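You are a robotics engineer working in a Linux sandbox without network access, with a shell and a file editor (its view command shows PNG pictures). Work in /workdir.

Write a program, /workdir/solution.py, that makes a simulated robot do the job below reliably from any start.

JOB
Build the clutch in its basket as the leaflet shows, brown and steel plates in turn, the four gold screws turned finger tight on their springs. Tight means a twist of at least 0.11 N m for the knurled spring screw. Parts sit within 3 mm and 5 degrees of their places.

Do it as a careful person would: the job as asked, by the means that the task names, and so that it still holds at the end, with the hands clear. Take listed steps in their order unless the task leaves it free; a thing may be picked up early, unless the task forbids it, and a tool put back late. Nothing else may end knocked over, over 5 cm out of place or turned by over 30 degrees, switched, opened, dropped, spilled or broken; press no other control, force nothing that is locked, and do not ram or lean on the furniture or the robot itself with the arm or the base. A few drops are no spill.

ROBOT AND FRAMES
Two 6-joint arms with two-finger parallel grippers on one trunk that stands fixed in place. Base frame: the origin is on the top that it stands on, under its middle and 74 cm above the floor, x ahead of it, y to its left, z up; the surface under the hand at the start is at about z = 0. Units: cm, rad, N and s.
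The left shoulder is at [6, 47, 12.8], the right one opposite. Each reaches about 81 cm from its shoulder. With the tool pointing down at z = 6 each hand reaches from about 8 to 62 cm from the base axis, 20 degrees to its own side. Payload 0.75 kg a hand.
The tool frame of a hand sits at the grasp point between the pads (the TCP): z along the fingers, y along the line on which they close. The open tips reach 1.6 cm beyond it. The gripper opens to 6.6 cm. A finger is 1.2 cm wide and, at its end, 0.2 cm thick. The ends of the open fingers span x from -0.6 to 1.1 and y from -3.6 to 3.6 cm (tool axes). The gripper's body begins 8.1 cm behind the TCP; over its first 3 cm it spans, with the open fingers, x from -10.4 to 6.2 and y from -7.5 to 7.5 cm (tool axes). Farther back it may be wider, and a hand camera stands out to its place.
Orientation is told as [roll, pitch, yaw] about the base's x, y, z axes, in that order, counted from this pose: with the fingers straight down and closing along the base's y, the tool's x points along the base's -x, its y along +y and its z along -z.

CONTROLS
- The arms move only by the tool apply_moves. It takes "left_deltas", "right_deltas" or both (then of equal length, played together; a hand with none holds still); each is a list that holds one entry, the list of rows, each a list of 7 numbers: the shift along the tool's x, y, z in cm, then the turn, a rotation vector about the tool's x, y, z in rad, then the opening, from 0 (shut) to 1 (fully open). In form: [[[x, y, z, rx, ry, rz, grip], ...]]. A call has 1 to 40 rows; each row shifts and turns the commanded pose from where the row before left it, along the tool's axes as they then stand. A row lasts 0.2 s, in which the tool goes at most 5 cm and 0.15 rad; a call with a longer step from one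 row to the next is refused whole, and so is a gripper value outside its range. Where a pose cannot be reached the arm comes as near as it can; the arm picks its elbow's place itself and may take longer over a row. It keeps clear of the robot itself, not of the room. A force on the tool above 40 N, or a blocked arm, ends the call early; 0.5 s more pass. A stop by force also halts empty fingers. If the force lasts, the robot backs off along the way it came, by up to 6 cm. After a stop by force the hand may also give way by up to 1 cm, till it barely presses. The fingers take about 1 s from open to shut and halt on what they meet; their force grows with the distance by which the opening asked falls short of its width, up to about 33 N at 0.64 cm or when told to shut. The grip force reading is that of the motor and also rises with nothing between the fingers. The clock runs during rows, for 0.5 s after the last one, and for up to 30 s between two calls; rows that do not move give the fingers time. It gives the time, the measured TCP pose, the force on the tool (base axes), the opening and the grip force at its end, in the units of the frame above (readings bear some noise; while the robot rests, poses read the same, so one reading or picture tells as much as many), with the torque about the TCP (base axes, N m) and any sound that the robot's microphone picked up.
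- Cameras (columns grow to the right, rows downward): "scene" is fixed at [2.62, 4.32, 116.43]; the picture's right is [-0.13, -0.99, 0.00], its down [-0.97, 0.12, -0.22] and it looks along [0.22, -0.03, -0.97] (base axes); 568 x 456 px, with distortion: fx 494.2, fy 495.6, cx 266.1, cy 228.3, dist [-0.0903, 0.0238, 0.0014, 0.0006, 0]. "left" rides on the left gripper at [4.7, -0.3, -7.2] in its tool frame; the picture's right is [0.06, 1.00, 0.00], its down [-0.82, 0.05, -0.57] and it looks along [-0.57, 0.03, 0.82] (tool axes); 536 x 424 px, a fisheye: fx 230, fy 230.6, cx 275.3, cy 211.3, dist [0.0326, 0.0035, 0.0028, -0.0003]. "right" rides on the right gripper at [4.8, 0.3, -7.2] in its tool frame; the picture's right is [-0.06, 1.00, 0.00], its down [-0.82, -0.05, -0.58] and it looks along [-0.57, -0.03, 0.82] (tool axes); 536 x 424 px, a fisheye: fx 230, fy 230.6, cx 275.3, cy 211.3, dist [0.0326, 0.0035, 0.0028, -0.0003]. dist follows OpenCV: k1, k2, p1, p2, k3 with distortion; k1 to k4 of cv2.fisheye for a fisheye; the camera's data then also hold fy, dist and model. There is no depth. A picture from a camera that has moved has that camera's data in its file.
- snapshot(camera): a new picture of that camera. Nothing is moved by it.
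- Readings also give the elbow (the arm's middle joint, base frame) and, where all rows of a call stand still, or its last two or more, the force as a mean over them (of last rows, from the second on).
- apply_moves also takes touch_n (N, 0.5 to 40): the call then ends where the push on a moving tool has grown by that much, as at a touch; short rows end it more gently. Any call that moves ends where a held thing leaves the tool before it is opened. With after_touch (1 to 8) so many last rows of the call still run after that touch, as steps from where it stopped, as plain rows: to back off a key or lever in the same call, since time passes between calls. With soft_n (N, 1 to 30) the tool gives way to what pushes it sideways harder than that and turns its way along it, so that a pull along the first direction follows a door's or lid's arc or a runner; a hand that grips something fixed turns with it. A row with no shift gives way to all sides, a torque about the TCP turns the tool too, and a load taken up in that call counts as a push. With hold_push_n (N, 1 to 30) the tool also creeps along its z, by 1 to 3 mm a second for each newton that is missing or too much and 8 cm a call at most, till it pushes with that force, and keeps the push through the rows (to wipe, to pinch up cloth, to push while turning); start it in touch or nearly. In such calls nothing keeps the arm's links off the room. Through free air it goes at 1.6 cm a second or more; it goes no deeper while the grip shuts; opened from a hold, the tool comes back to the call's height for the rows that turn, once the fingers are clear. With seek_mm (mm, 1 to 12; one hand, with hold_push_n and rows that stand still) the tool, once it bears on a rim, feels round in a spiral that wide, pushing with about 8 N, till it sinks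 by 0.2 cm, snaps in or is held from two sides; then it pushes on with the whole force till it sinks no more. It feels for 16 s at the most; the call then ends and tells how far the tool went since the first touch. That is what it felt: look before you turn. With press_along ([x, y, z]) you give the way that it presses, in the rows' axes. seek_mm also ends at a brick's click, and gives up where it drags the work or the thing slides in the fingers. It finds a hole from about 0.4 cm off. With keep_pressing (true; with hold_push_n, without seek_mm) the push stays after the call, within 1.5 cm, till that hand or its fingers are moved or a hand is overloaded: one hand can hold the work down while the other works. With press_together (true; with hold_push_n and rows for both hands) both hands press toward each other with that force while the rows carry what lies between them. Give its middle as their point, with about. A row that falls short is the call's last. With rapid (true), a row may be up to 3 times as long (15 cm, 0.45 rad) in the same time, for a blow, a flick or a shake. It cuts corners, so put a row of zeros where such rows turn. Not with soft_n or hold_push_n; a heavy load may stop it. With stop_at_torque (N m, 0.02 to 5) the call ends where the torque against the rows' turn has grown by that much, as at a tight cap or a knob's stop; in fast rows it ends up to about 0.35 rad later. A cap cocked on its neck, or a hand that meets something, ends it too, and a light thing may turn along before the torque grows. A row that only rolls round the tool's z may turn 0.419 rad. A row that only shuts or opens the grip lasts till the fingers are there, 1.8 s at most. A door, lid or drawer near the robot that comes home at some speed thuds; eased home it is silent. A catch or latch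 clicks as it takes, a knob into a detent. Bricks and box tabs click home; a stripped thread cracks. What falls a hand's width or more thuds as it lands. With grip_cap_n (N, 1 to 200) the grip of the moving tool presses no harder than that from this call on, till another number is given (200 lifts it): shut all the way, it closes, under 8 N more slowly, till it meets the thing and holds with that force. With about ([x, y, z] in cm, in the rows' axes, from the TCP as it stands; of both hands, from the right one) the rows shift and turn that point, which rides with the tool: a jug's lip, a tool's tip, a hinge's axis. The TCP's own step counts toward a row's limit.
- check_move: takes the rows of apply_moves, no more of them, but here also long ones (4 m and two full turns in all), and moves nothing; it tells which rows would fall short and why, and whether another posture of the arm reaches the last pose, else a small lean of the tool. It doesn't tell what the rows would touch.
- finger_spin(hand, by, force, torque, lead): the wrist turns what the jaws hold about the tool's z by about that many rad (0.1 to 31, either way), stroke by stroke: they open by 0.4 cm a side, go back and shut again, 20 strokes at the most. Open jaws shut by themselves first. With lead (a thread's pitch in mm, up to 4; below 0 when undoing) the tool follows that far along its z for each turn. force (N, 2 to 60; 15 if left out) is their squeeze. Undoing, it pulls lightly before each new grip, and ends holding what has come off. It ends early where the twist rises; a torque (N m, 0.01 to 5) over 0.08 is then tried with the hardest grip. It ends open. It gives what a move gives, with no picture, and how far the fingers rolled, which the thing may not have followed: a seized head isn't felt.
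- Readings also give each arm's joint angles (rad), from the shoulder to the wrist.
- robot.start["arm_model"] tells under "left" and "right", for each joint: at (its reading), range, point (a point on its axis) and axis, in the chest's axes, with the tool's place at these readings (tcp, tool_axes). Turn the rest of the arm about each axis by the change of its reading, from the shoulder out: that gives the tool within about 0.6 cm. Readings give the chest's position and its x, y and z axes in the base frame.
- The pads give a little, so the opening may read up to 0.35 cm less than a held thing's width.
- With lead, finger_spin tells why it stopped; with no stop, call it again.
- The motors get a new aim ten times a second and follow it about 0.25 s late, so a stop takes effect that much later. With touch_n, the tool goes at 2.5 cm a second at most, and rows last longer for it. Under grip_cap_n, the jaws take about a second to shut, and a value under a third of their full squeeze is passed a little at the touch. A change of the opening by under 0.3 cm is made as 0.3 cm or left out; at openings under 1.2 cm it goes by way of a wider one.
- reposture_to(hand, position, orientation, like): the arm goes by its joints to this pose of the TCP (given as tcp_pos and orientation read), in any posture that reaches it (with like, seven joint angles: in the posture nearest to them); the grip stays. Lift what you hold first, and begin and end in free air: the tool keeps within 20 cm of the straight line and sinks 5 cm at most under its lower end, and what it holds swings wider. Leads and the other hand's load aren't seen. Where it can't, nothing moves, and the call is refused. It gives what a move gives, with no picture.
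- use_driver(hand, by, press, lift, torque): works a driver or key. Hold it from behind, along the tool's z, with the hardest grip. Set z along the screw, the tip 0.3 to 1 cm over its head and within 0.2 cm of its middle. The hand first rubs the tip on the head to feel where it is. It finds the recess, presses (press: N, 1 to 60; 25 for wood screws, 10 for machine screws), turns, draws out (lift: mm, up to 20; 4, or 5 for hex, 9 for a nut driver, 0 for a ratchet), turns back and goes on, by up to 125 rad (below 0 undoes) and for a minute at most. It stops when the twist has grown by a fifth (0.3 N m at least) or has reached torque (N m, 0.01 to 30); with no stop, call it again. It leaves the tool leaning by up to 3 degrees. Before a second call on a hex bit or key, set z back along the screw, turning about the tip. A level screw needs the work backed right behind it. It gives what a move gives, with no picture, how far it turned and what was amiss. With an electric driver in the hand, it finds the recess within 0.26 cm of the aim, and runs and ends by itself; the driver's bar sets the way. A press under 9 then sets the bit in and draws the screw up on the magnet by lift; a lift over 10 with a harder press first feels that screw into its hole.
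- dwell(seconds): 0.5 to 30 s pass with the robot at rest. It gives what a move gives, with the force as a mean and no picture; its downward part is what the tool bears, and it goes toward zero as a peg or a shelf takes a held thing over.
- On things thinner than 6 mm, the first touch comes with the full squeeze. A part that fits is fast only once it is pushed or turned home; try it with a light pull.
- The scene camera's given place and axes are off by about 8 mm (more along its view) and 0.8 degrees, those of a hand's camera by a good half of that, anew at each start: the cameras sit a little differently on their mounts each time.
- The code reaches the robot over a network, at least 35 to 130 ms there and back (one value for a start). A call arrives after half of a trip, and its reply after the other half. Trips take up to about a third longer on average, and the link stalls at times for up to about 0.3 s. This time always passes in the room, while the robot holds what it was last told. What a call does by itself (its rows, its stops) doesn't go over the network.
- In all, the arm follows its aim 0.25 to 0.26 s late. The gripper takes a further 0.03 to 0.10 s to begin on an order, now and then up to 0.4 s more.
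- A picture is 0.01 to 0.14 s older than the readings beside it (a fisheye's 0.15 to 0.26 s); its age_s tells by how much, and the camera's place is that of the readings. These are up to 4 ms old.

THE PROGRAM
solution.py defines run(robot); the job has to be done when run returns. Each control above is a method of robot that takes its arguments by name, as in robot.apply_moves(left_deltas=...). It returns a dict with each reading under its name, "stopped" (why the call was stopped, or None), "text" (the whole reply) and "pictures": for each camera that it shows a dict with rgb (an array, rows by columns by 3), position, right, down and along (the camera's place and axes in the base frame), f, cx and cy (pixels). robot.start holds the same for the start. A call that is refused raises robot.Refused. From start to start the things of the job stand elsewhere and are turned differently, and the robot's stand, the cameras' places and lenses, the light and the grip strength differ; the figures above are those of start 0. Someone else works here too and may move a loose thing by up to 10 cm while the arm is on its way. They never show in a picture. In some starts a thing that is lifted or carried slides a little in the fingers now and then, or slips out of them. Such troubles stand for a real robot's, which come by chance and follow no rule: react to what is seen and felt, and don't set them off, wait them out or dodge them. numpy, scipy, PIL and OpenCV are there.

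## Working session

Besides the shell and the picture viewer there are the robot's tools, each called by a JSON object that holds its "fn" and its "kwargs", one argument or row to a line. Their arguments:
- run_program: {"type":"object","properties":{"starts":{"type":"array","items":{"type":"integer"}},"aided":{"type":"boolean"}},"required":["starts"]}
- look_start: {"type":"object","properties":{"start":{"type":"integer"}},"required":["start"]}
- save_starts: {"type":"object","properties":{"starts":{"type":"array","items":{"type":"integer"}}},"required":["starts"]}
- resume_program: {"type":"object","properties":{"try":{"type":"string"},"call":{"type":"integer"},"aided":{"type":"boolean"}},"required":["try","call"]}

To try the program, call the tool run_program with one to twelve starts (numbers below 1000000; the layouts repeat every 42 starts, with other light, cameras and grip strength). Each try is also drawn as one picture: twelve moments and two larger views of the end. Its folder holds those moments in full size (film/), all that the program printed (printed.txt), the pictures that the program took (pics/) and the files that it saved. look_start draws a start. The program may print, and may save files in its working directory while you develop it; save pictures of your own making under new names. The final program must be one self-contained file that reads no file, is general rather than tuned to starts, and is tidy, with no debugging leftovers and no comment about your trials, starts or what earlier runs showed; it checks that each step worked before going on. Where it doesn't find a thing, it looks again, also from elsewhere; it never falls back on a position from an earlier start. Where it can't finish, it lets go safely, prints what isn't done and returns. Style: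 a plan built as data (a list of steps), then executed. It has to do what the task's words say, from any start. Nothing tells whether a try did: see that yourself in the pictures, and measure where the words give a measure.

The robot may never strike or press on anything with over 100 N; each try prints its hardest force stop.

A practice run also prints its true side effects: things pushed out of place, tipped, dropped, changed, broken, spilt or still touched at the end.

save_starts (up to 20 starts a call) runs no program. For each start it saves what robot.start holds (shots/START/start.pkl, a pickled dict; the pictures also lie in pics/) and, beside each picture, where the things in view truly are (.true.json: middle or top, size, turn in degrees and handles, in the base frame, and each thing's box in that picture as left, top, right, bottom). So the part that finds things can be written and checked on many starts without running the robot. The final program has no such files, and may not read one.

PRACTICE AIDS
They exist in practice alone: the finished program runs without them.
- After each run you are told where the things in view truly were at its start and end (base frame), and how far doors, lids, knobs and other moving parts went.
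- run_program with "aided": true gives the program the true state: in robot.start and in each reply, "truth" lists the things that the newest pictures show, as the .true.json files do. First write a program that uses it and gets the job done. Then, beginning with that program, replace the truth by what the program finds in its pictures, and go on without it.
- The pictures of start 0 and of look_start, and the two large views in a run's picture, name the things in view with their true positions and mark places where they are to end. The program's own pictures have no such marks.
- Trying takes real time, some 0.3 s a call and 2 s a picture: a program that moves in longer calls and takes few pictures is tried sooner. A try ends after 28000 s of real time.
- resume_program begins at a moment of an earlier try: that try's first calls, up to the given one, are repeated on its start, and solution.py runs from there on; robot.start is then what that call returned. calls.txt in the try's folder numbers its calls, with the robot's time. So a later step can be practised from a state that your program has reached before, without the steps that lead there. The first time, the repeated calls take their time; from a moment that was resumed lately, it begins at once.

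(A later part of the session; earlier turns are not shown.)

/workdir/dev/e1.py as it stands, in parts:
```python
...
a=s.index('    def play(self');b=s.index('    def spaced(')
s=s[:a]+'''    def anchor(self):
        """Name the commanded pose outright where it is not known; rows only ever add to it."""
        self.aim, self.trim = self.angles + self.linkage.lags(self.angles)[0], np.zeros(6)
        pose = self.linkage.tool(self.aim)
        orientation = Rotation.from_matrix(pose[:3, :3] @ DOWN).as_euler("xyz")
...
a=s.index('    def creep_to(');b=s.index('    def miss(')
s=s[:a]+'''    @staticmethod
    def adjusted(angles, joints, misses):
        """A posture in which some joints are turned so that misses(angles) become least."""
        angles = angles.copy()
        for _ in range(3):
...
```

View /workdir/dev/a.png

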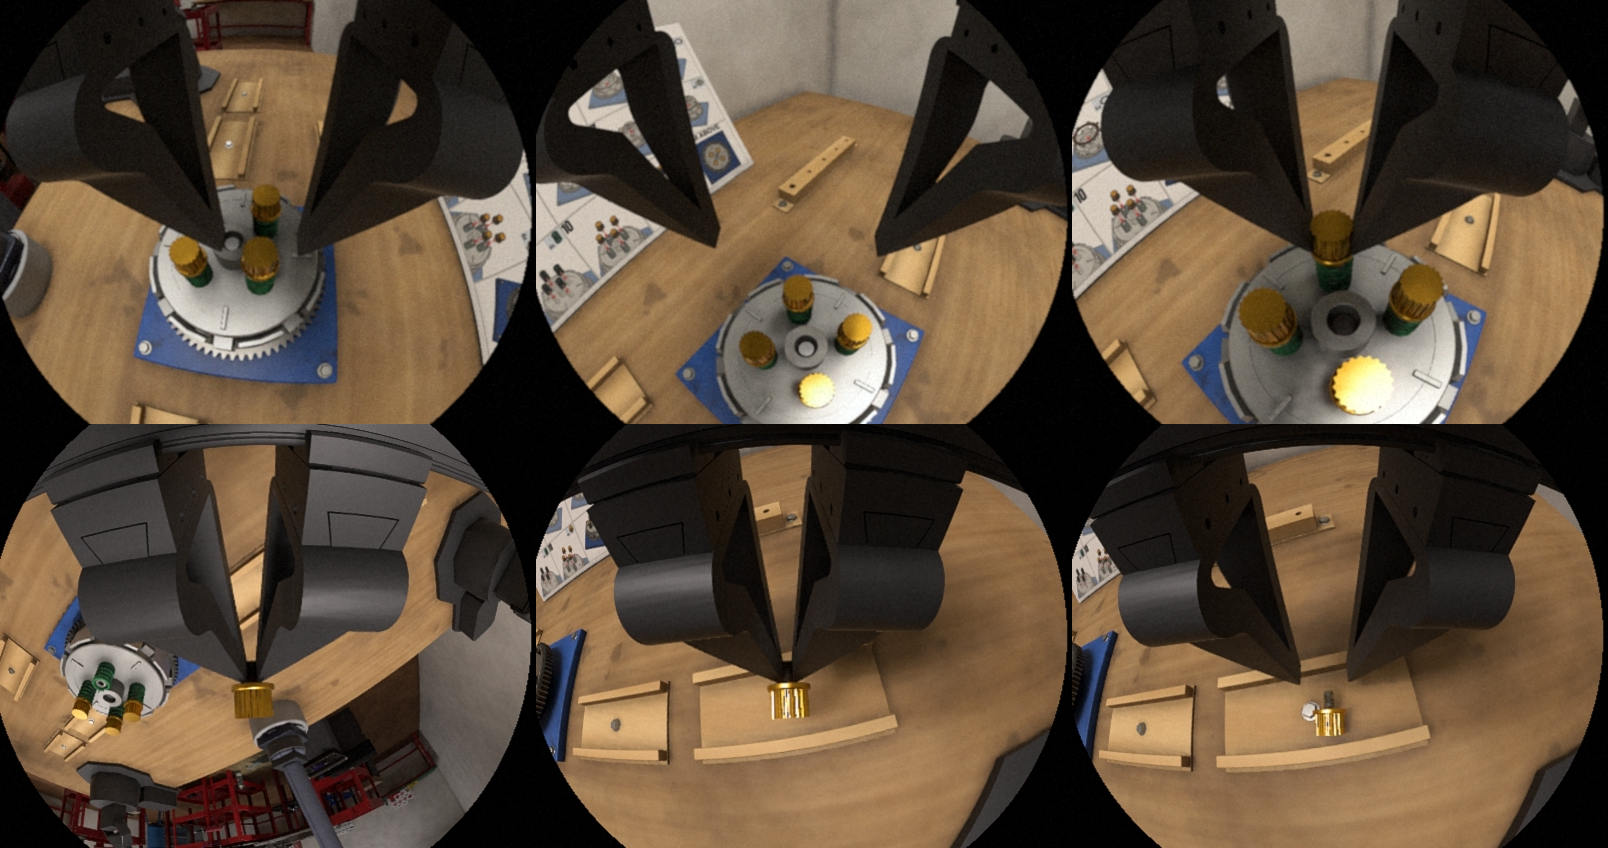

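{"fn": "run_program", "kwargs": {
  "starts": [72416,308488,68310,770315,187461,402768]
}}

```text
start 72416: the program ran to its end; ended at 2361 s after 1329 calls; force stops 0; side effects: none; picture: runs/042_start72416/film.png
truly, at the start (base frame, cm): brown friction plate middle [28.5, 19.0, 1.5], turned -90.0 degrees; steel clutch plate middle [17.4, -9.2, 0.1], turned -81.0 degrees; brown friction plate middle [28.5, 35.0, 1.5], turned -90.0 degrees; steel clutch plate middle [30.2, -34.5, 1.4], turned -88.0 degrees; brown friction plate middle [44.5, 19.0, 1.5], turned -90.0 degrees; clutch lifter middle [39.0, -26.1, 1.7], turned 128.0 degrees; pressure plate middle [46.7, 37.6, 1.3], turned 87.0 degrees; green clutch spring middle [45.0, -22.0, 1.2], turned -93.0 degrees; green clutch spring middle [53.3, -6.6, 1.2], turned -90.0 degrees; green clutch spring middle [40.5, -33.2, 1.2], turned -8.0 degrees; green clutch spring middle [41.7, -40.9, 1.2], turned -151.0 degrees; knurled spring screw middle [51.4, -43.2, 1.2], turned -109.0 degrees; knurled spring screw middle [43.7, -9.7, 1.2], turned -113.0 degrees; knurled spring screw middle [47.6, -8.3, 1.2], turned -126.0 degrees; knurled spring screw middle [44.8, -42.5, 1.2], turned 159.0 degrees; leaflet middle [67.1, 5.2, 13.3], turned -89.0 degrees
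truly, at the end (base frame, cm): brown friction plate middle [33.0, 0.0, 4.8], turned 179.0 degrees; brown friction plate middle [33.0, 0.0, 5.8], turned 180.0 degrees; brown friction plate middle [33.0, 0.0, 5.3], turned -180.0 degrees; clutch lifter middle [33.0, 0.0, 6.3], turned 146.0 degrees; pressure plate middle [33.0, 0.1, 7.2], turned 0.0 degrees; green clutch spring middle [31.1, 1.9, 8.0], turned 1.0 degrees; green clutch spring middle [34.9, 2.0, 8.0], turned -80.0 degrees; green clutch spring middle [31.1, -1.9, 8.0], turned 26.0 degrees; green clutch spring middle [34.9, -1.9, 8.0], turned -65.0 degrees; knurled spring screw middle [34.9, -1.9, 9.4], turned -32.0 degrees; knurled spring screw middle [34.9, 1.9, 9.4], turned 56.0 degrees; knurled spring screw middle [31.1, 1.9, 9.4], turned 110.0 degrees; knurled spring screw middle [31.1, -1.9, 9.4], turned 76.0 degrees
tightening screw 4: the right arm was stopped: stopped in row 4 (right hand): the held thing left the tool; the commanded pose is now the measured one

start 308488: the program ran to its end; ended at 1036 s after 543 calls; force stops 6, the hardest at 48 N; side effects: none; picture: runs/042_start308488/film.png
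truly, at the start (base frame, cm): brown friction plate middle [28.5, 19.0, 1.5], turned -90.0 degrees; steel clutch plate middle [28.5, -18.6, 1.4], turned -92.0 degrees; brown friction plate middle [28.5, 35.0, 1.5], turned -90.0 degrees; steel clutch plate middle [23.0, -35.0, 1.0], turned -90.0 degrees; brown friction plate middle [44.5, 19.0, 1.5], turned -90.0 degrees; clutch lifter middle [20.6, -5.1, 1.7], turned -158.0 degrees; pressure plate middle [45.8, 40.0, 1.3], turned 13.0 degrees; green clutch spring middle [41.2, -31.5, 1.2], turned 95.0 degrees; green clutch spring middle [41.2, -45.6, 1.2], turned 73.0 degrees; green clutch spring middle [52.2, -34.6, 1.2], turned -44.0 degrees; green clutch spring middle [12.2, -13.1, 1.2], turned -79.0 degrees; knurled spring screw middle [42.6, 0.7, 1.2], turned 156.0 degrees; knurled spring screw middle [17.5, -30.9, 1.2], turned 35.0 degrees; knurled spring screw middle [53.7, -38.7, 1.2], turned 147.0 degrees; knurled spring screw middle [25.0, -26.1, 0.9], turned 88.0 degrees; leaflet middle [65.7, 2.9, 13.3], turned -87.0 degrees
truly, at the end (base frame, cm): brown friction plate middle [33.0, 0.0, 4.8], turned -180.0 degrees; steel clutch plate middle [33.0, 0.0, 5.0], turned -89.0 degrees; brown friction plate middle [28.5, 35.0, 1.5], turned -90.0 degrees; steel clutch plate middle [32.9, 0.0, 6.3], turned 83.0 degrees; brown friction plate middle [33.0, -0.1, 5.3], turned -180.0 degrees; clutch lifter middle [20.6, -5.1, 1.7], turned -158.0 degrees; pressure plate middle [45.8, 40.0, 1.3], turned 13.0 degrees; green clutch spring middle [41.2, -45.6, 1.2], turned 73.0 degrees; green clutch spring middle [52.2, -34.6, 1.2], turned -44.0 degrees; green clutch spring middle [12.2, -13.1, 1.2], turned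 -79.0 degrees; knurled spring screw middle [42.6, 0.7, 1.2], turned 156.0 degrees; knurled spring screw middle [17.5, -30.9, 1.2], turned 35.0 degrees; knurled spring screw middle [53.7, -38.7, 1.2], turned 147.0 degrees; knurled spring screw middle [25.0, -26.1, 0.9], turned 88.0 degrees; leaflet middle [65.7, 2.9, 13.3], turned -87.0 degrees
second steel plate: the steel plate is not in its place
second steel plate: the fingers missed the steel plate
second steel plate: the fingers missed the steel plate
second steel plate: the fingers missed the steel plate
second steel plate: the fingers missed the steel plate
second steel plate: the fingers missed the steel plate
second steel plate: the right arm was stopped: stopped in row 4 (right hand): the force on the tool passed its limit at 43 N (the readings are from after the stop); the commanded pose is now the measured one
second steel plate: the steel plate cannot be gripped where it lies
second steel plate: the fingers missed the steel plate
second steel plate: the fingers missed the steel plate
second steel plate: the fingers missed the steel plate
second steel plate: the right arm was stopped: stopped in row 4 (right hand): the force on the tool passed its limit at 48 N (the readings are from after the stop); the commanded pose is now the measured one
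second steel plate: the fingers missed the steel plate
Stopped: gave up on second steel plate. Not done: second steel plate, third brown plate, lifter, pressure plate, spring 1, spring 2, spring 3, spring 4, screw 1, tightening screw 1, screw 2, tightening screw 2, screw 3, tightening screw 3, screw 4, tightening screw 4.
clearing the right hand: the right arm was stopped: stopped in row 4 (right hand): the force on the tool passed its limit at 40 N (the readings are from after the stop); the commanded pose is now the measured one

start 68310: the program ran to its end; ended at 2390 s after 1366 calls; force stops 1, the hardest at 40 N; side effects: none; picture: runs/042_start68310/film.png
truly, at the start (base frame, cm): brown friction plate middle [23.5, 9.0, 1.5], turned -90.0 degrees; steel clutch plate middle [18.6, -25.5, 0.8], turned -97.0 degrees; brown friction plate middle [23.5, 25.0, 1.5], turned -90.0 degrees; steel clutch plate middle [23.5, -45.0, 1.4], turned -90.0 degrees; brown friction plate middle [39.5, 9.0, 1.5], turned -90.0 degrees; clutch lifter middle [37.4, -27.5, 1.7], turned -12.0 degrees; pressure plate middle [44.0, 31.2, 1.3], turned -170.0 degrees; green clutch spring middle [45.2, -21.6, 1.2], turned -166.0 degrees; green clutch spring middle [32.6, -57.1, 1.2], turned -131.0 degrees; green clutch spring middle [41.3, -15.3, 1.2], turned 83.0 degrees; green clutch spring middle [56.9, -42.7, 1.2], turned -87.0 degrees; knurled spring screw middle [38.4, -9.3, 0.9], turned -23.0 degrees; knurled spring screw middle [23.8, -54.2, 1.2], turned -42.0 degrees; knurled spring screw middle [24.2, -36.0, 1.4], turned 21.0 degrees; knurled spring screw middle [15.4, -18.4, 1.0], turned -166.0 degrees
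truly, at the end (base frame, cm): brown friction plate middle [28.0, -10.0, 4.8], turned 0.0 degrees; brown friction plate middle [28.0, -10.0, 5.8], turned 45.0 degrees; brown friction plate middle [28.0, -9.9, 5.3], turned -90.0 degrees; clutch lifter middle [28.0, -10.0, 6.3], turned 7.0 degrees; pressure plate middle [28.0, -9.9, 7.2], turned 180.0 degrees; green clutch spring middle [26.1, -8.1, 8.0], turned -93.0 degrees; green clutch spring middle [29.9, -11.9, 8.0], turned -13.0 degrees; green clutch spring middle [29.9, -8.2, 8.0], turned 97.0 degrees; green clutch spring middle [26.1, -11.9, 8.0], turned -42.0 degrees; knurled spring screw middle [29.9, -8.1, 9.4], turned -166.0 degrees; knurled spring screw middle [29.9, -11.9, 9.4], turned -121.0 degrees; knurled spring screw middle [26.1, -11.9, 9.4], turned -131.0 degrees; knurled spring screw middle [26.1, -8.1, 9.4], turned -168.0 degrees
third brown plate: the left arm was stopped: stopped in row 5 (left hand): the held thing left the tool; the commanded pose is now the measured one
screw 4: the screw does not go in
screw 4: the screw slipped out of the fingers

start 770315: the program ran to its end; ended at 2332 s after 1324 calls; force stops 0; side effects: none; picture: runs/042_start770315/film.png
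truly, at the start (base frame, cm): brown friction plate middle [28.5, 19.0, 1.5], turned -90.0 degrees; steel clutch plate middle [28.5, -19.0, 1.4], turned -90.0 degrees; brown friction plate middle [28.5, 35.0, 1.5], turned -90.0 degrees; steel clutch plate middle [34.8, -35.6, 0.9], turned -94.0 degrees; brown friction plate middle [44.5, 19.0, 1.5], turned -90.0 degrees; clutch lifter middle [48.2, 1.1, 1.7], turned 114.0 degrees; pressure plate middle [42.9, 36.7, 1.3], turned -86.0 degrees; green clutch spring middle [44.6, -5.2, 1.2], turned -113.0 degrees; green clutch spring middle [14.5, -17.6, 1.2], turned -128.0 degrees; green clutch spring middle [8.7, -26.3, 1.2], turned -42.0 degrees; green clutch spring middle [37.2, -16.9, 1.2], turned -40.0 degrees; knurled spring screw middle [30.0, -7.7, 2.1], turned -1.0 degrees; knurled spring screw middle [30.0, -27.9, 0.9], turned 56.0 degrees; knurled spring screw middle [51.8, -18.2, 1.2], turned 48.0 degrees; knurled spring screw middle [40.1, -3.8, 2.1], turned -69.0 degrees; leaflet middle [63.9, -5.5, 13.3], turned -88.0 degrees
truly, at the end (base frame, cm): brown friction plate middle [33.0, 0.0, 4.8], turned -180.0 degrees; brown friction plate middle [33.0, 0.1, 5.8], turned -180.0 degrees; brown friction plate middle [33.0, 0.0, 5.3], turned 180.0 degrees; clutch lifter middle [33.0, 0.0, 6.3], turned 117.0 degrees; pressure plate middle [33.0, 0.0, 7.2], turned 179.0 degrees; green clutch spring middle [34.9, 1.9, 8.0], turned -100.0 degrees; green clutch spring middle [31.0, -2.0, 8.0], turned -145.0 degrees; green clutch spring middle [34.9, -1.9, 8.0], turned -162.0 degrees; green clutch spring middle [31.1, 1.9, 8.0], turned 21.0 degrees; knurled spring screw middle [34.9, 1.9, 9.4], turned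 63.0 degrees; knurled spring screw middle [31.1, -1.9, 9.4], turned 86.0 degrees; knurled spring screw middle [31.1, 1.9, 9.4], turned -78.0 degrees; knurled spring screw middle [34.9, -1.9, 9.4], turned -12.0 degrees

start 187461: the program ran to its end; ended at 2034 s after 1191 calls; force stops 0; side effects: none; picture: runs/042_start187461/film.png
truly, at the start (base frame, cm): brown friction plate middle [23.5, 24.0, 1.5], turned -90.0 degrees; steel clutch plate middle [23.2, -12.8, 1.4], turned -89.0 degrees; brown friction plate middle [23.5, 40.0, 1.5], turned -90.0 degrees; steel clutch plate middle [23.5, -30.0, 1.4], turned -90.0 degrees; brown friction plate middle [39.5, 24.0, 1.5], turned -90.0 degrees; clutch lifter middle [35.1, -13.6, 1.7], turned 8.0 degrees; pressure plate middle [47.6, 47.5, 1.3], turned -83.0 degrees; green clutch spring middle [39.4, 0.0, 1.2], turned 35.0 degrees; green clutch spring middle [57.7, -21.0, 1.2], turned 99.0 degrees; green clutch spring middle [32.1, -22.9, 1.2], turned -147.0 degrees; green clutch spring middle [32.9, -26.9, 1.2], turned -103.0 degrees; knurled spring screw middle [17.1, -15.2, 0.9], turned -126.0 degrees; knurled spring screw middle [33.1, -8.9, 1.2], turned -53.0 degrees; knurled spring screw middle [48.9, -31.5, 1.2], turned -119.0 degrees; knurled spring screw middle [23.6, -31.8, 1.3], turned -126.0 degrees; leaflet middle [61.6, 10.6, 13.3], turned -87.0 degrees
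truly, at the end (base frame, cm): brown friction plate middle [28.0, 5.0, 4.8], turned -180.0 degrees; brown friction plate middle [28.0, 5.0, 5.8], turned 180.0 degrees; brown friction plate middle [28.0, 5.0, 5.3], turned 179.0 degrees; clutch lifter middle [28.0, 5.0, 6.3], turned 10.0 degrees; pressure plate middle [28.0, 5.1, 7.2], turned 180.0 degrees; green clutch spring middle [29.9, 7.0, 8.0], turned -11.0 degrees; green clutch spring middle [29.8, 3.0, 8.0], turned 172.0 degrees; green clutch spring middle [26.1, 6.9, 8.0], turned -132.0 degrees; green clutch spring middle [26.0, 3.0, 8.0], turned -56.0 degrees; knurled spring screw middle [26.1, 6.9, 9.4], turned -124.0 degrees; knurled spring screw middle [29.9, 6.9, 9.4], turned -30.0 degrees; knurled spring screw middle [29.9, 3.1, 9.4], turned -48.0 degrees; knurled spring screw middle [26.1, 3.1, 9.4], turned 75.0 degrees

start 402768: the program ran to its end; ended at 2276 s after 1279 calls; force stops 0; side effects: none; picture: runs/042_start402768/film.png
truly, at the start (base frame, cm): brown friction plate middle [28.5, 19.0, 1.5], turned -90.0 degrees; steel clutch plate middle [28.5, -19.0, 1.4], turned -90.0 degrees; brown friction plate middle [28.5, 35.0, 1.5], turned -90.0 degrees; steel clutch plate middle [21.7, -37.8, 0.9], turned -94.0 degrees; brown friction plate middle [44.5, 19.0, 1.5], turned -90.0 degrees; clutch lifter middle [53.0, -28.3, 1.0], turned -147.0 degrees; pressure plate middle [44.0, 43.5, 1.3], turned -154.0 degrees; green clutch spring middle [52.6, -23.2, 1.2], turned -62.0 degrees; green clutch spring middle [16.4, -16.0, 1.2], turned 20.0 degrees; green clutch spring middle [37.0, -26.7, 1.2], turned 125.0 degrees; green clutch spring middle [46.9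, 8.1, 1.2], turned 3.0 degrees; knurled spring screw middle [48.0, -5.2, 1.2], turned -122.0 degrees; knurled spring screw middle [38.3, -40.8, 1.2], turned -41.0 degrees; knurled spring screw middle [53.2, -34.6, 1.2], turned -87.0 degrees; knurled spring screw middle [41.6, -30.0, 1.2], turned 162.0 degrees; leaflet middle [65.4, 2.2, 13.3], turned -89.0 degrees
truly, at the end (base frame, cm): brown friction plate middle [33.0, 0.0, 4.8], turned 180.0 degrees; brown friction plate middle [32.9, 0.0, 5.8], turned 180.0 degrees; brown friction plate middle [33.0, 0.0, 5.3], turned 180.0 degrees; clutch lifter middle [33.0, 0.0, 6.3], turned -10.0 degrees; pressure plate middle [33.0, 0.0, 7.2], turned 90.0 degrees; green clutch spring middle [34.9, -2.0, 8.0], turned -4.0 degrees; green clutch spring middle [31.1, 2.0, 8.0], turned 48.0 degrees; green clutch spring middle [31.1, -1.9, 8.0], turned 155.0 degrees; green clutch spring middle [34.9, 1.9, 8.0], turned -68.0 degrees; knurled spring screw middle [34.9, 1.9, 9.4], turned 92.0 degrees; knurled spring screw middle [34.9, -1.9, 9.4], turned -61.0 degrees; knurled spring screw middle [31.1, -1.9, 9.4], turned -3.0 degrees; knurled spring screw middle [31.1, 1.9, 9.4], turned 101.0 degrees
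```

```bash
cd /workdir/runs/042_start308488; ls pics/*.png | sed 's/pics.//; s/.png//' | sort -n | tr '\n' ' '; echo; sed -n 225,330p calls.txt | cut -c1-150
```

```text
000_left 000_right 000_scene 001_right 002_left 008_right 012_right 015_right 019_right 022_right 026_right 030_right 033_right 034_right 038_right 041_right 045_right 048_right 052_right 055_right 059_right 063_right 066_right 070_right 073_right 080_left 083_left 087_left 090_left 094_left 097_left 101_left 105_left 106_left 110_left 113_left 116_left 120_left 123_left 126_left 130_left 133_left 136_left 140_left 143_left 147_left 150_left 155_left 167_left 169_left 174_left 177_left 184_left 188_right 192_right 196_right 205_right 207_right 213_right 219_right 222_right 229_right 233_left 237_left 241_left 252_left 254_left 262_left 265_left 271_left 276_right 279_right 283_right 293_right 295_right 304_right 308_right 312_right 314_right 315_right 321_right 324_right 327_right 330_right 336_right 340_right 343_right 347_left 350_left 353_left 357_left 360_left 366_right 384_left 387_left 393_right 407_left 410_left 415_left 431_left 435_left 441_right 457_left 461_left 467_right 491_left 494_left 501_left 504_left 509_right 523_left 526_left 530_left 547_left 550_left 556_right 578_left 581_left 588_right 
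225 355.7 s apply_moves
226 356.9 s apply_moves
227 358.4 s apply_moves
228 359.6 s apply_moves
229 359.7 s snapshot
230 361.2 s apply_moves
231 362.4 s apply_moves
232 362.5 s snapshot
233 363.8 s apply_moves
234 364.8 s apply_moves
235 365.8 s apply_moves
236 368.6 s apply_moves
237 369.9 s apply_moves
238 370.0 s snapshot
239 374.9 s apply_moves
240 376.0 s reposture_to
241 378.6 s apply_moves
242 378.6 s snapshot
243 379.4 s reposture_to
244 383.4 s apply_moves
245 383.5 s snapshot
246 388.7 s apply_moves
247 389.5 s reposture_to
248 392.1 s apply_moves
249 392.1 s snapshot
250 393.0 s reposture_to
251 395.0 s apply_moves
252 396.1 s apply_moves
253 397.7 s apply_moves
254 398.9 s apply_moves
255 399.9 s apply_moves
256 400.8 s apply_moves
257 403.4 s apply_moves
258 403.5 s snapshot
259 410.3 s apply_moves
260 410.3 s snapshot
261 411.3 s reposture_to
262 414.3 s apply_moves
263 416.1 s apply_moves
264 417.2 s apply_moves
265 418.4 s apply_moves
266 420.2 s apply_moves
267 421.4 s apply_moves
268 421.4 s snapshot
269 423.0 s apply_moves
270 424.5 s apply_moves
271 426.1 s apply_moves
272 426.2 s snapshot
273 428.1 s apply_moves
274 429.9 s apply_moves
275 431.7 s apply_moves
276 431.8 s snapshot
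277 433.5 s apply_moves
278 433.6 s snapshot
279 433.8 s snapshot
280 435.2 s apply_moves
281 436.1 s apply_moves
282 437.1 s apply_moves
283 439.9 s apply_moves
284 441.2 s apply_moves
285 441.3 s snapshot
286 443.7 s apply_moves
287 443.7 s snapshot
288 444.5 s reposture_to
289 447.7 s apply_moves
290 447.8 s snapshot
291 448.6 s reposture_to
292 453.8 s apply_moves
293 453.8 s snapshot
294 455.3 s reposture_to
295 456.4 s apply_moves
296 457.2 s reposture_to
297 458.4 s apply_moves
298 462.7 s apply_moves
299 462.8 s snapshot
300 463.6 s reposture_to
301 467.6 s apply_moves
302 467.6 s snapshot
303 468.4 s reposture_to
304 471.6 s apply_moves
305 471.7 s snapshot
306 472.5 s reposture_to
307 476.2 s apply_moves
308 480.8 s apply_moves
309 480.8 s snapshot
310 481.6 s reposture_to
311 484.8 s apply_moves
312 484.9 s snapshot
313 485.7 s reposture_to
314 491.1 s apply_moves
315 491.1 s snapshot
316 503.1 s reposture_to
317 505.2 s apply_moves
318 505.3 s snapshot
319 506.1 s reposture_to
320 510.1 s apply_moves
321 510.2 s snapshot
322 518.0 s reposture_to
323 522.7 s apply_moves
324 523.9 s apply_moves
325 524.7 s reposture_to
326 529.1 s apply_moves
327 529.2 s snapshot
328 530.1 s reposture_to
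329 532.0 s apply_moves
330 533.2 s apply_moves
```

View /workdir/runs/042_start308488/film.png

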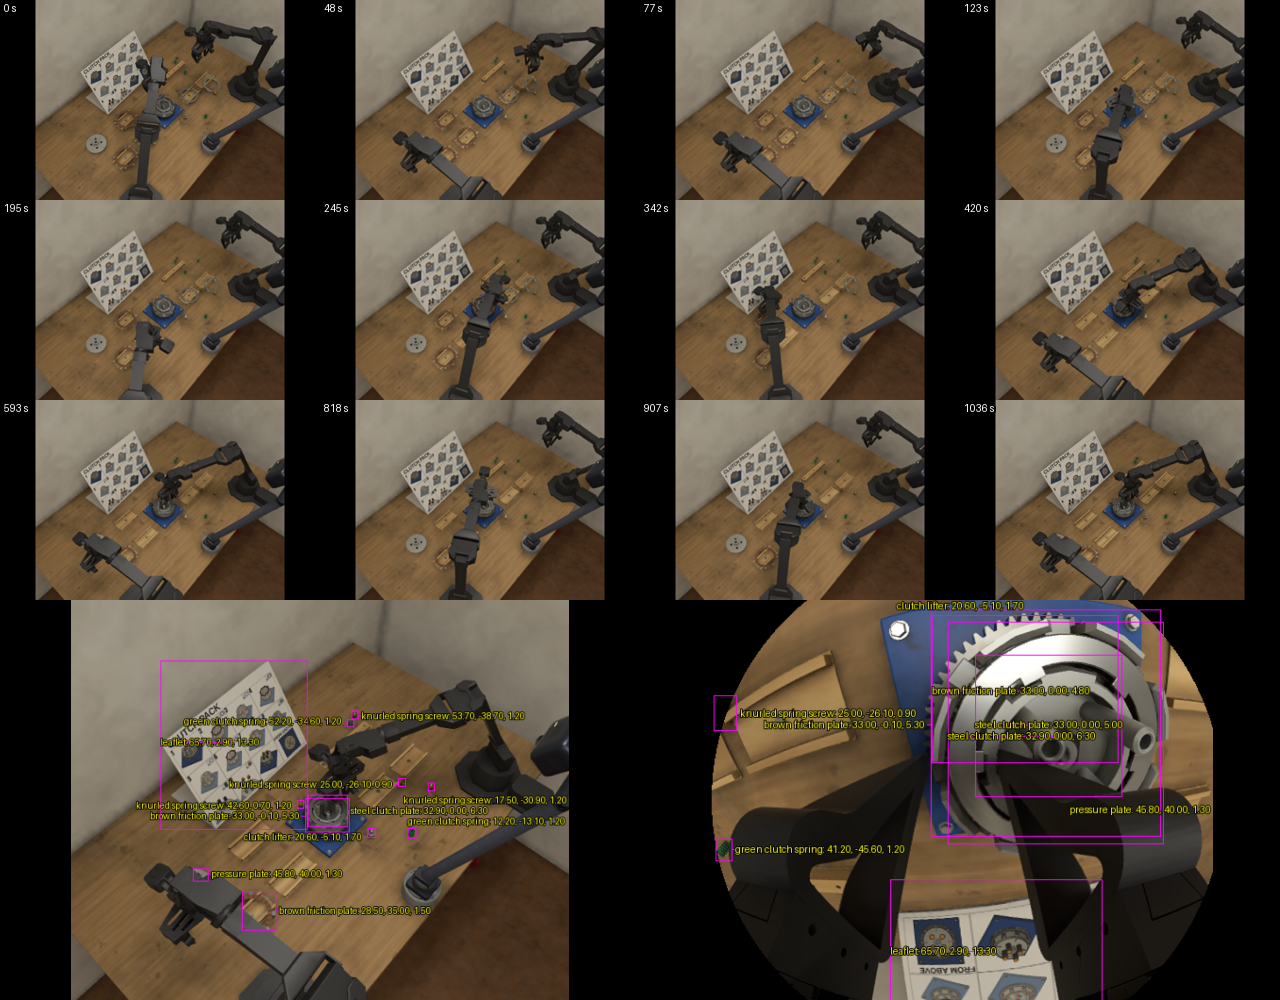

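```bash
cd /workdir/runs/042_start308488; python - <<'E'
import glob,cv2,numpy as np
fs=['283_right','293_right','295_right','304_right','308_right','312_right','314_right','315_right','321_right']
ims=[cv2.imread('pics/'+f+'.png')[::-1,::-1].copy() for f in fs]
for f,i in zip(fs,ims): cv2.putText(i,f,(5,20),0,.6,(0,255,0),1)
cv2.imwrite('/workdir/dev/a.png',np.vstack([np.hstack(ims[k:k+3]) for k in (0,3,6)]))
E
```

```text
(no output)
```

View /workdir/dev/a.png

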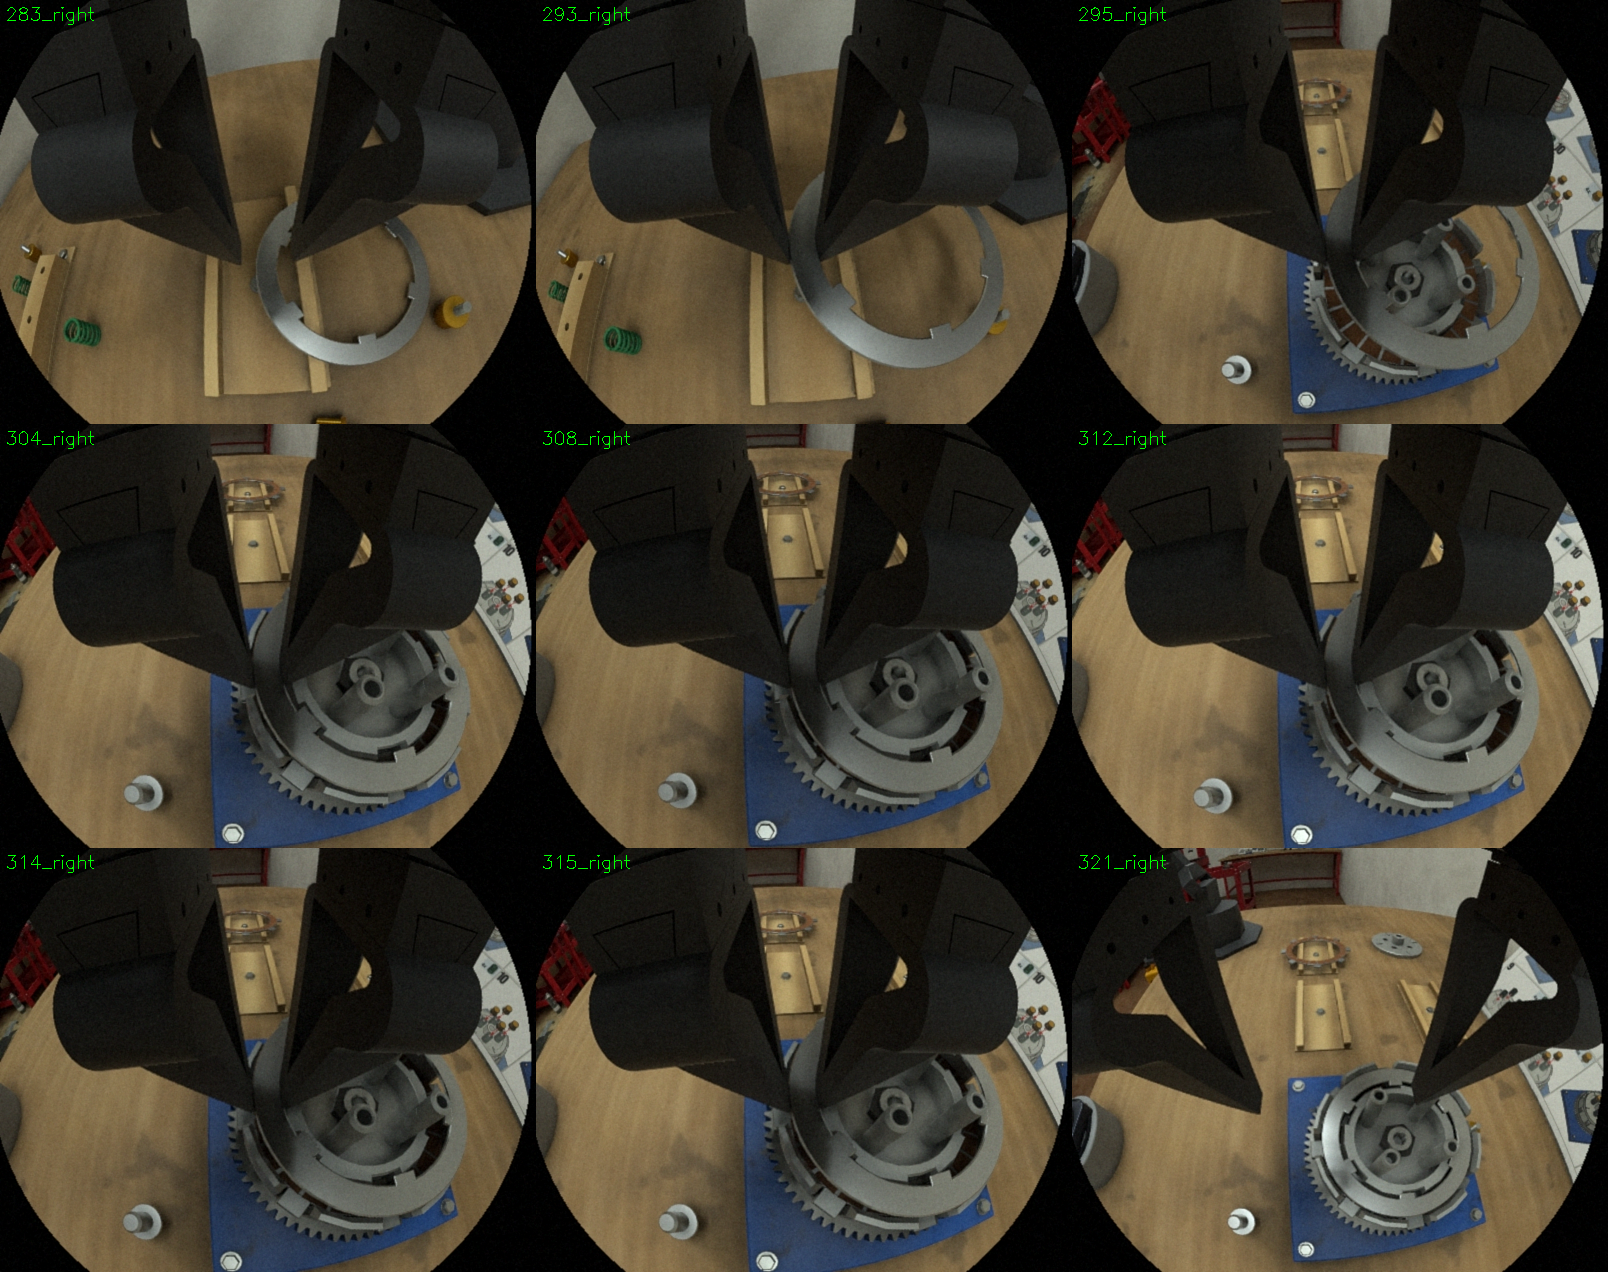

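```bash
cd /workdir; python dev/build.py xbase xexp xl; cat src/46_fallen.py; cat src/21_hand.py
```

```text
# ---------------------------------------------------------------- finding a plate that has fallen onto other things

LEVELS = np.arange(0, 12, 0.1)


def relief(things, floor):
    """How high the things stand over points of the table."""
    heights = np.zeros(floor.shape[:-1], np.float32)
    for thing in things:
        near = np.linalg.norm((floor - thing.pose[:3, 3])[..., :2], axis=-1) < thing.shape.size
        columns = carry(inverse(thing.pose), floor[near][:, None] + LEVELS[:, None] * Z)
        heights[near] = np.maximum(heights[near], (thing.shape.inside(columns) * LEVELS).max(1))
    return heights


def resting_states(part, low, high, things):
    """The ways in which a plate can lie on the things: its place (x, y, z) and its lean (about x and y)."""
    cell, reach = 0.35, 19
    floor = lattice(np.arange(low[0], high[0], cell), np.arange(low[1], high[1], cell), [0])[:, :, 0]
    middles = floor[reach:-reach, reach:-reach]
    windows = np.lib.stride_tricks.sliding_window_view(relief(things, floor), middles.shape[:2])
    underside = lattice(*2 * [np.arange(-6.3, 6.4, 0.45)], [0]).reshape(-1, 3)
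    underside = underside[part.distance(underside) < 0.08]
    leans = lattice(*2 * [0.08 * np.arange(-17, 18)], [0])[:, :, 0]
    heights = np.empty(leans.shape[:2] + middles.shape[:2], np.float32)
    for index in np.ndindex(leans.shape[:2]):
        offsets = (underside @ rot(leans[index]).T).astype(np.float32)
        rows, columns = np.rint(offsets[:, :2] / cell).astype(int).T + reach
        heights[index] = (windows[rows, columns] - offsets[:, 2, None, None]).max(0)
    steady = (heights < ndimage.minimum_filter(heights, (3, 3, 1, 1)) + 0.05) & (np.linalg.norm(leans, axis=2) < 1.3)[..., None, None]
    a, b, i, j = np.nonzero(steady)
    return np.c_[middles[i, j, :2], heights[a, b, i, j], leans[a, b, :2]]


class Evidence:
    """For each cell of a space, how much the pictures agree on an edge and on a plate's colour there."""

    def __init__(self, views, part, low, high, others):
        self.origin, layers = np.r_[low, 0], []
        for z in np.arange(0, LEVELS[-1], Chart.CELL):
            chart = Chart(views, low, high, z)
            taken = sum(other.distance(chart.points) < 0.4 for other in others if isinstance(other.shape, Plate) and abs(other.core[2] - z) < 3)
            layers.append(np.stack([chart.of(sharp), chart.of(part.colours[0])], -1) * np.equal(taken, 0)[..., None])
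        self.cells = np.stack(layers, 2).astype(np.float32)
        self.marks = np.vstack([arc(radius, part.solids[0].high, 24).points for radius, *_ in part.circles])
        self.weights = np.repeat(np.array(part.circles)[:, 1:] * [1, 0.5], 24, 0) / 24

    def rate(self, states):
        scores = []
        for batch in np.array_split(states, 1 + len(states) // 4000):
            points = self.marks @ Rotation.from_rotvec(np.c_[batch[:, 3:], np.zeros(len(batch))]).as_matrix().transpose(0, 2, 1) + batch[:, None, :3]
            cells = np.clip(np.rint((points - self.origin) / Chart.CELL).astype(int), 0, np.subtract(self.cells.shape[:3], 1))
            scores.append((self.cells[cells[..., 0], cells[..., 1], cells[..., 2]] * self.weights).sum((1, 2)))
        return np.concatenate(scores)

    def climb(self, states):
        """Shake the states, keeping what gets better; gives the best of them, the best first."""
        dice, scores = np.random.default_rng(0), self.rate(states)
        for count, spread in ((4000, 0.25), (1200, 0.15), (400, 0.08)):
            best = np.argsort(-scores)[:count]
            states, scores = states[best], scores[best]
            for _ in range(25):
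                trials = states + spread * dice.normal(size=states.shape) * [1, 1, 1, 0.2, 0.2]
                rated = self.rate(trials)
                states, scores = np.where((rated > scores)[:, None], trials, states), np.maximum(rated, scores)
        return states[np.argsort(-scores)]


def find_fallen(views, part, low, high, others):
    """The likeliest pose of a plate that lies anyhow on the other things, and its score."""
    tried, results = [], []
    for state in Evidence(views, part, low, high, others).climb(resting_states(part, low, high, others)):
        if len(tried) < 8 and all(np.linalg.norm((state - earlier) * [1, 1, 1, 5, 5]) > 1 for earlier in tried):
            tried.append(state)
            results.append(polished(views, part, frame(rot([*state[3:], 0]), state[:3]), others))
    return max((result for result in results if not is_taken(Thing(part, result[0]), others)), key=lambda result: result[1], default=(None, 0))
# ---------------------------------------------------------------- the hand

FULL_OPENING = 6.6
TIP = np.array([0.32, 0.0, 1.61])
TIP_NEAR, TIP_FAR = np.array([0.81, 0, 1.615]), np.array([-0.167, 0, 1.6])
FINGER_FAR, FINGER_NEAR = np.array([-2.39, 0.614, -4.47]), np.array([1.345, 1.349, -1.07])
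TIP_BACK = TIP_NEAR + 0.182 * Y
PAD = TIP - 0.35 * Z
DOWN = np.diag([-1.0, 1.0, -1.0])
FINGER_SECTIONS = np.array([  # z, least x, most x, inner y, outer y
    (-8.1, -2.8, 2.8, 0.0, 2.4), (-6.0, -2.8, 2.8, 0.7, 2.4), (-4.5, -2.5, 2.5, 0.6, 2.3),
    (-1.07, -1.15, 1.4, 0.27, 1.35), (1.61, -0.17, 0.81, 0.0, 0.2)])
HAND_BODY = (Balls.at(lattice((-1.3, 1.3), np.linspace(-6.4, 6.4, 6), (-9.2, -10.9)), 1.7)
             + Balls.at(lattice((-9.2, -6.6, -4.0), (-1.4, 1.4), (-11.3, -13.4)), 1.9)
             + Balls.at([(5.0, 0, -8.2), (4.6, 0, -10.5)], 2.0) + Balls.at([(0, 0, -14), (0, 0, -17), (0, 0, -20)], 4.5))


def finger_points(heights, across):
    sections = np.transpose([np.interp(heights, FINGER_SECTIONS[:, 0], column) for column in FINGER_SECTIONS.T])
    return np.vstack([lattice(np.linspace(far, near, across), (inner, outer), [z]).reshape(-1, 3) for z, far, near, inner, outer in sections])


FINE_FINGER = finger_points((1.61, 1.25, 0.85, 0.4, -0.1, -0.6, -1.07, -1.8, -2.6, -3.5, -4.5, -5.5, -6.5, -7.5), 4)
ROUGH_FINGER = finger_points((1.61, 0.3, -1.07, -2.8, -4.5, -6.5), 2)


def fingers(opening, points=FINE_FINGER):
    one = points + opening / 2 * Y
    return Balls.at(np.vstack([one, one * [1, -1, 1]]))


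def hand_axes(azimuth, slant=0.0):
    """The camera looks toward azimuth; with slant the fingers point that way too."""
    return rot(azimuth * Z) @ rot(-slant * Y) @ DOWN


def finger_edges(opening):
    edges = line(TIP_FAR, TIP_NEAR, 5, 0.2) + line(FINGER_FAR, TIP_FAR, 24, 0.06) + line(TIP_BACK, FINGER_NEAR, 12, 0.1)
    return edges.reversed().moved(shift(0, opening / 2, 0)).mirrored()


def mask_hand(view, tool, opening):
    """Mark the field of the lens, and the part of it that is clear of the fingers."""
    root = TIP_FAR + 1.5 * (FINGER_FAR - TIP_FAR)
    knuckle = TIP_BACK + 1.8 * (FINGER_NEAR - TIP_BACK)
    corners = np.array([root, TIP_FAR, TIP_NEAR, TIP_BACK, knuckle, knuckle + [1.5, 0.5, 0], knuckle + [1.5, 40, 0], root + 40 * Y, root])
    border = np.vstack([np.linspace(a, b, 24) for a, b in zip(corners, corners[1:])]) + opening / 2 * Y
    clear = np.zeros(view.rgb.shape[:2], np.uint8)
    cv2.circle(clear, tuple(int(c) for c in view.middle), int(1.16 * view.focal[0]), 1, -1)
    clear[int(view.project(carry(tool, FINGER_FAR))[1]):] = 0
    view.tool, view.opening, view.field = tool, opening, clear.astype(np.float32)
    for side in (1, -1):
        cv2.fillPoly(clear, [np.rint(view.project(carry(tool, border * [1, side, 1]))).astype(np.int32)], 0)
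    view.clear = cv2.erode(clear, cv2.getStructuringElement(cv2.MORPH_ELLIPSE, (7, 7)), borderValue=0).astype(np.float32)


def camera_mount(picture, reading, opening):
    """The camera's pose in the tool frame, from where the fingers lie in its picture."""
    axes = squared_up(np.array([picture["right"], picture["down"], picture["along"]], float).T)
    view = View(picture, inverse(reading) @ frame(axes, picture["position"]))
    edges = finger_edges(opening)
    out = edge_normals(view, edges)[2]
    shade = np.log(view.rgb.mean(2) + 10)
    best, best_score = None, -np.inf
    steps = np.arange(-1.69, 1.7, 0.13)
    for z in steps:
        shifts = lattice(steps, steps, [z]).reshape(-1, 3)
        pixels = view.project(edges.points + shifts[:, None])
        score = np.clip(view.sample(shade, pixels + 2 * out) - view.sample(shade, pixels - 2 * out), -0.3, 0.5).mean(1)
        if score.max() > best_score:
            best, best_score = shifts[score.argmax()], score.max()
    fit = fit_edges([view], lambda *_: [(edges, darker_inside)], shift(*best), [0.5] * 3 + [0.006] * 3, (4, 2, 1.5, 1.5), np.eye(4))
    return inverse(fit.pose) @ view.pose
```

{"fn": "run_program", "kwargs": {
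  "starts": [308488,68310],
  "aided": true
}}

```text
start 308488: the program ran to its end; ended at 2219 s after 1294 calls; force stops 0; side effects: none; picture: runs/043_start308488/film.png
truly, at the start (base frame, cm): brown friction plate middle [28.5, 19.0, 1.5], turned -90.0 degrees; steel clutch plate middle [28.5, -18.6, 1.4], turned -92.0 degrees; brown friction plate middle [28.5, 35.0, 1.5], turned -90.0 degrees; steel clutch plate middle [23.0, -35.0, 1.0], turned -90.0 degrees; brown friction plate middle [44.5, 19.0, 1.5], turned -90.0 degrees; clutch lifter middle [20.6, -5.1, 1.7], turned -158.0 degrees; pressure plate middle [45.8, 40.0, 1.3], turned 13.0 degrees; green clutch spring middle [41.2, -31.5, 1.2], turned 95.0 degrees; green clutch spring middle [41.2, -45.6, 1.2], turned 73.0 degrees; green clutch spring middle [52.2, -34.6, 1.2], turned -44.0 degrees; green clutch spring middle [12.2, -13.1, 1.2], turned -79.0 degrees; knurled spring screw middle [42.6, 0.7, 1.2], turned 156.0 degrees; knurled spring screw middle [17.5, -30.9, 1.2], turned 35.0 degrees; knurled spring screw middle [53.7, -38.7, 1.2], turned 147.0 degrees; knurled spring screw middle [25.0, -26.1, 0.9], turned 88.0 degrees; leaflet middle [65.7, 2.9, 13.3], turned -87.0 degrees
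truly, at the end (base frame, cm): brown friction plate middle [33.0, 0.0, 4.8], turned -180.0 degrees; brown friction plate middle [33.0, 0.0, 5.8], turned -180.0 degrees; brown friction plate middle [33.0, 0.0, 5.3], turned 180.0 degrees; clutch lifter middle [33.0, 0.0, 6.3], turned -146.0 degrees; pressure plate middle [32.9, 0.0, 7.2], turned -90.0 degrees; green clutch spring middle [34.9, 1.9, 8.0], turned 123.0 degrees; green clutch spring middle [34.8, -1.9, 8.0], turned 177.0 degrees; green clutch spring middle [31.1, -1.9, 8.0], turned 3.0 degrees; green clutch spring middle [31.1, 1.9, 8.0], turned -50.0 degrees; knurled spring screw middle [34.9, 1.9, 9.4], turned -150.0 degrees; knurled spring screw middle [31.1, -1.9, 9.4], turned -96.0 degrees; knurled spring screw middle [34.9, -1.9, 9.4], turned 101.0 degrees; knurled spring screw middle [31.1, 1.9, 9.4], turned 115.0 degrees
pressure plate: the pressure plate is not where it was
t 2219.3 MB 546
calls 1294 pics 222 cpu 112

start 68310: the program ran to its end; ended at 2100 s after 1176 calls; force stops 0; side effects: none; picture: runs/043_start68310/film.png
truly, at the start (base frame, cm): brown friction plate middle [23.5, 9.0, 1.5], turned -90.0 degrees; steel clutch plate middle [18.6, -25.5, 0.8], turned -97.0 degrees; brown friction plate middle [23.5, 25.0, 1.5], turned -90.0 degrees; steel clutch plate middle [23.5, -45.0, 1.4], turned -90.0 degrees; brown friction plate middle [39.5, 9.0, 1.5], turned -90.0 degrees; clutch lifter middle [37.4, -27.5, 1.7], turned -12.0 degrees; pressure plate middle [44.0, 31.2, 1.3], turned -170.0 degrees; green clutch spring middle [45.2, -21.6, 1.2], turned -166.0 degrees; green clutch spring middle [32.6, -57.1, 1.2], turned -131.0 degrees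; green clutch spring middle [41.3, -15.3, 1.2], turned 83.0 degrees; green clutch spring middle [56.9, -42.7, 1.2], turned -87.0 degrees; knurled spring screw middle [38.4, -9.3, 0.9], turned -23.0 degrees; knurled spring screw middle [23.8, -54.2, 1.2], turned -42.0 degrees; knurled spring screw middle [24.2, -36.0, 1.4], turned 21.0 degrees; knurled spring screw middle [15.4, -18.4, 1.0], turned -166.0 degrees
truly, at the end (base frame, cm): brown friction plate middle [28.0, -10.0, 4.8], turned 1.0 degrees; brown friction plate middle [28.0, -10.0, 5.8], turned -90.0 degrees; brown friction plate middle [28.0, -10.0, 5.3], turned -90.0 degrees; clutch lifter middle [28.0, -10.0, 6.3], turned 10.0 degrees; pressure plate middle [28.0, -10.0, 7.2], turned -180.0 degrees; green clutch spring middle [26.0, -8.1, 8.0], turned -76.0 degrees; green clutch spring middle [29.9, -11.9, 8.0], turned -21.0 degrees; green clutch spring middle [29.9, -8.1, 8.0], turned 97.0 degrees; green clutch spring middle [26.0, -11.9, 8.0], turned -41.0 degrees; knurled spring screw middle [29.9, -8.1, 9.4], turned -172.0 degrees; knurled spring screw middle [29.9, -11.9, 9.4], turned 159.0 degrees; knurled spring screw middle [26.1, -11.9, 9.4], turned 149.0 degrees; knurled spring screw middle [26.1, -8.1, 9.4], turned -168.0 degrees
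t 2100.1 MB 549
calls 1176 pics 199 cpu 103
```

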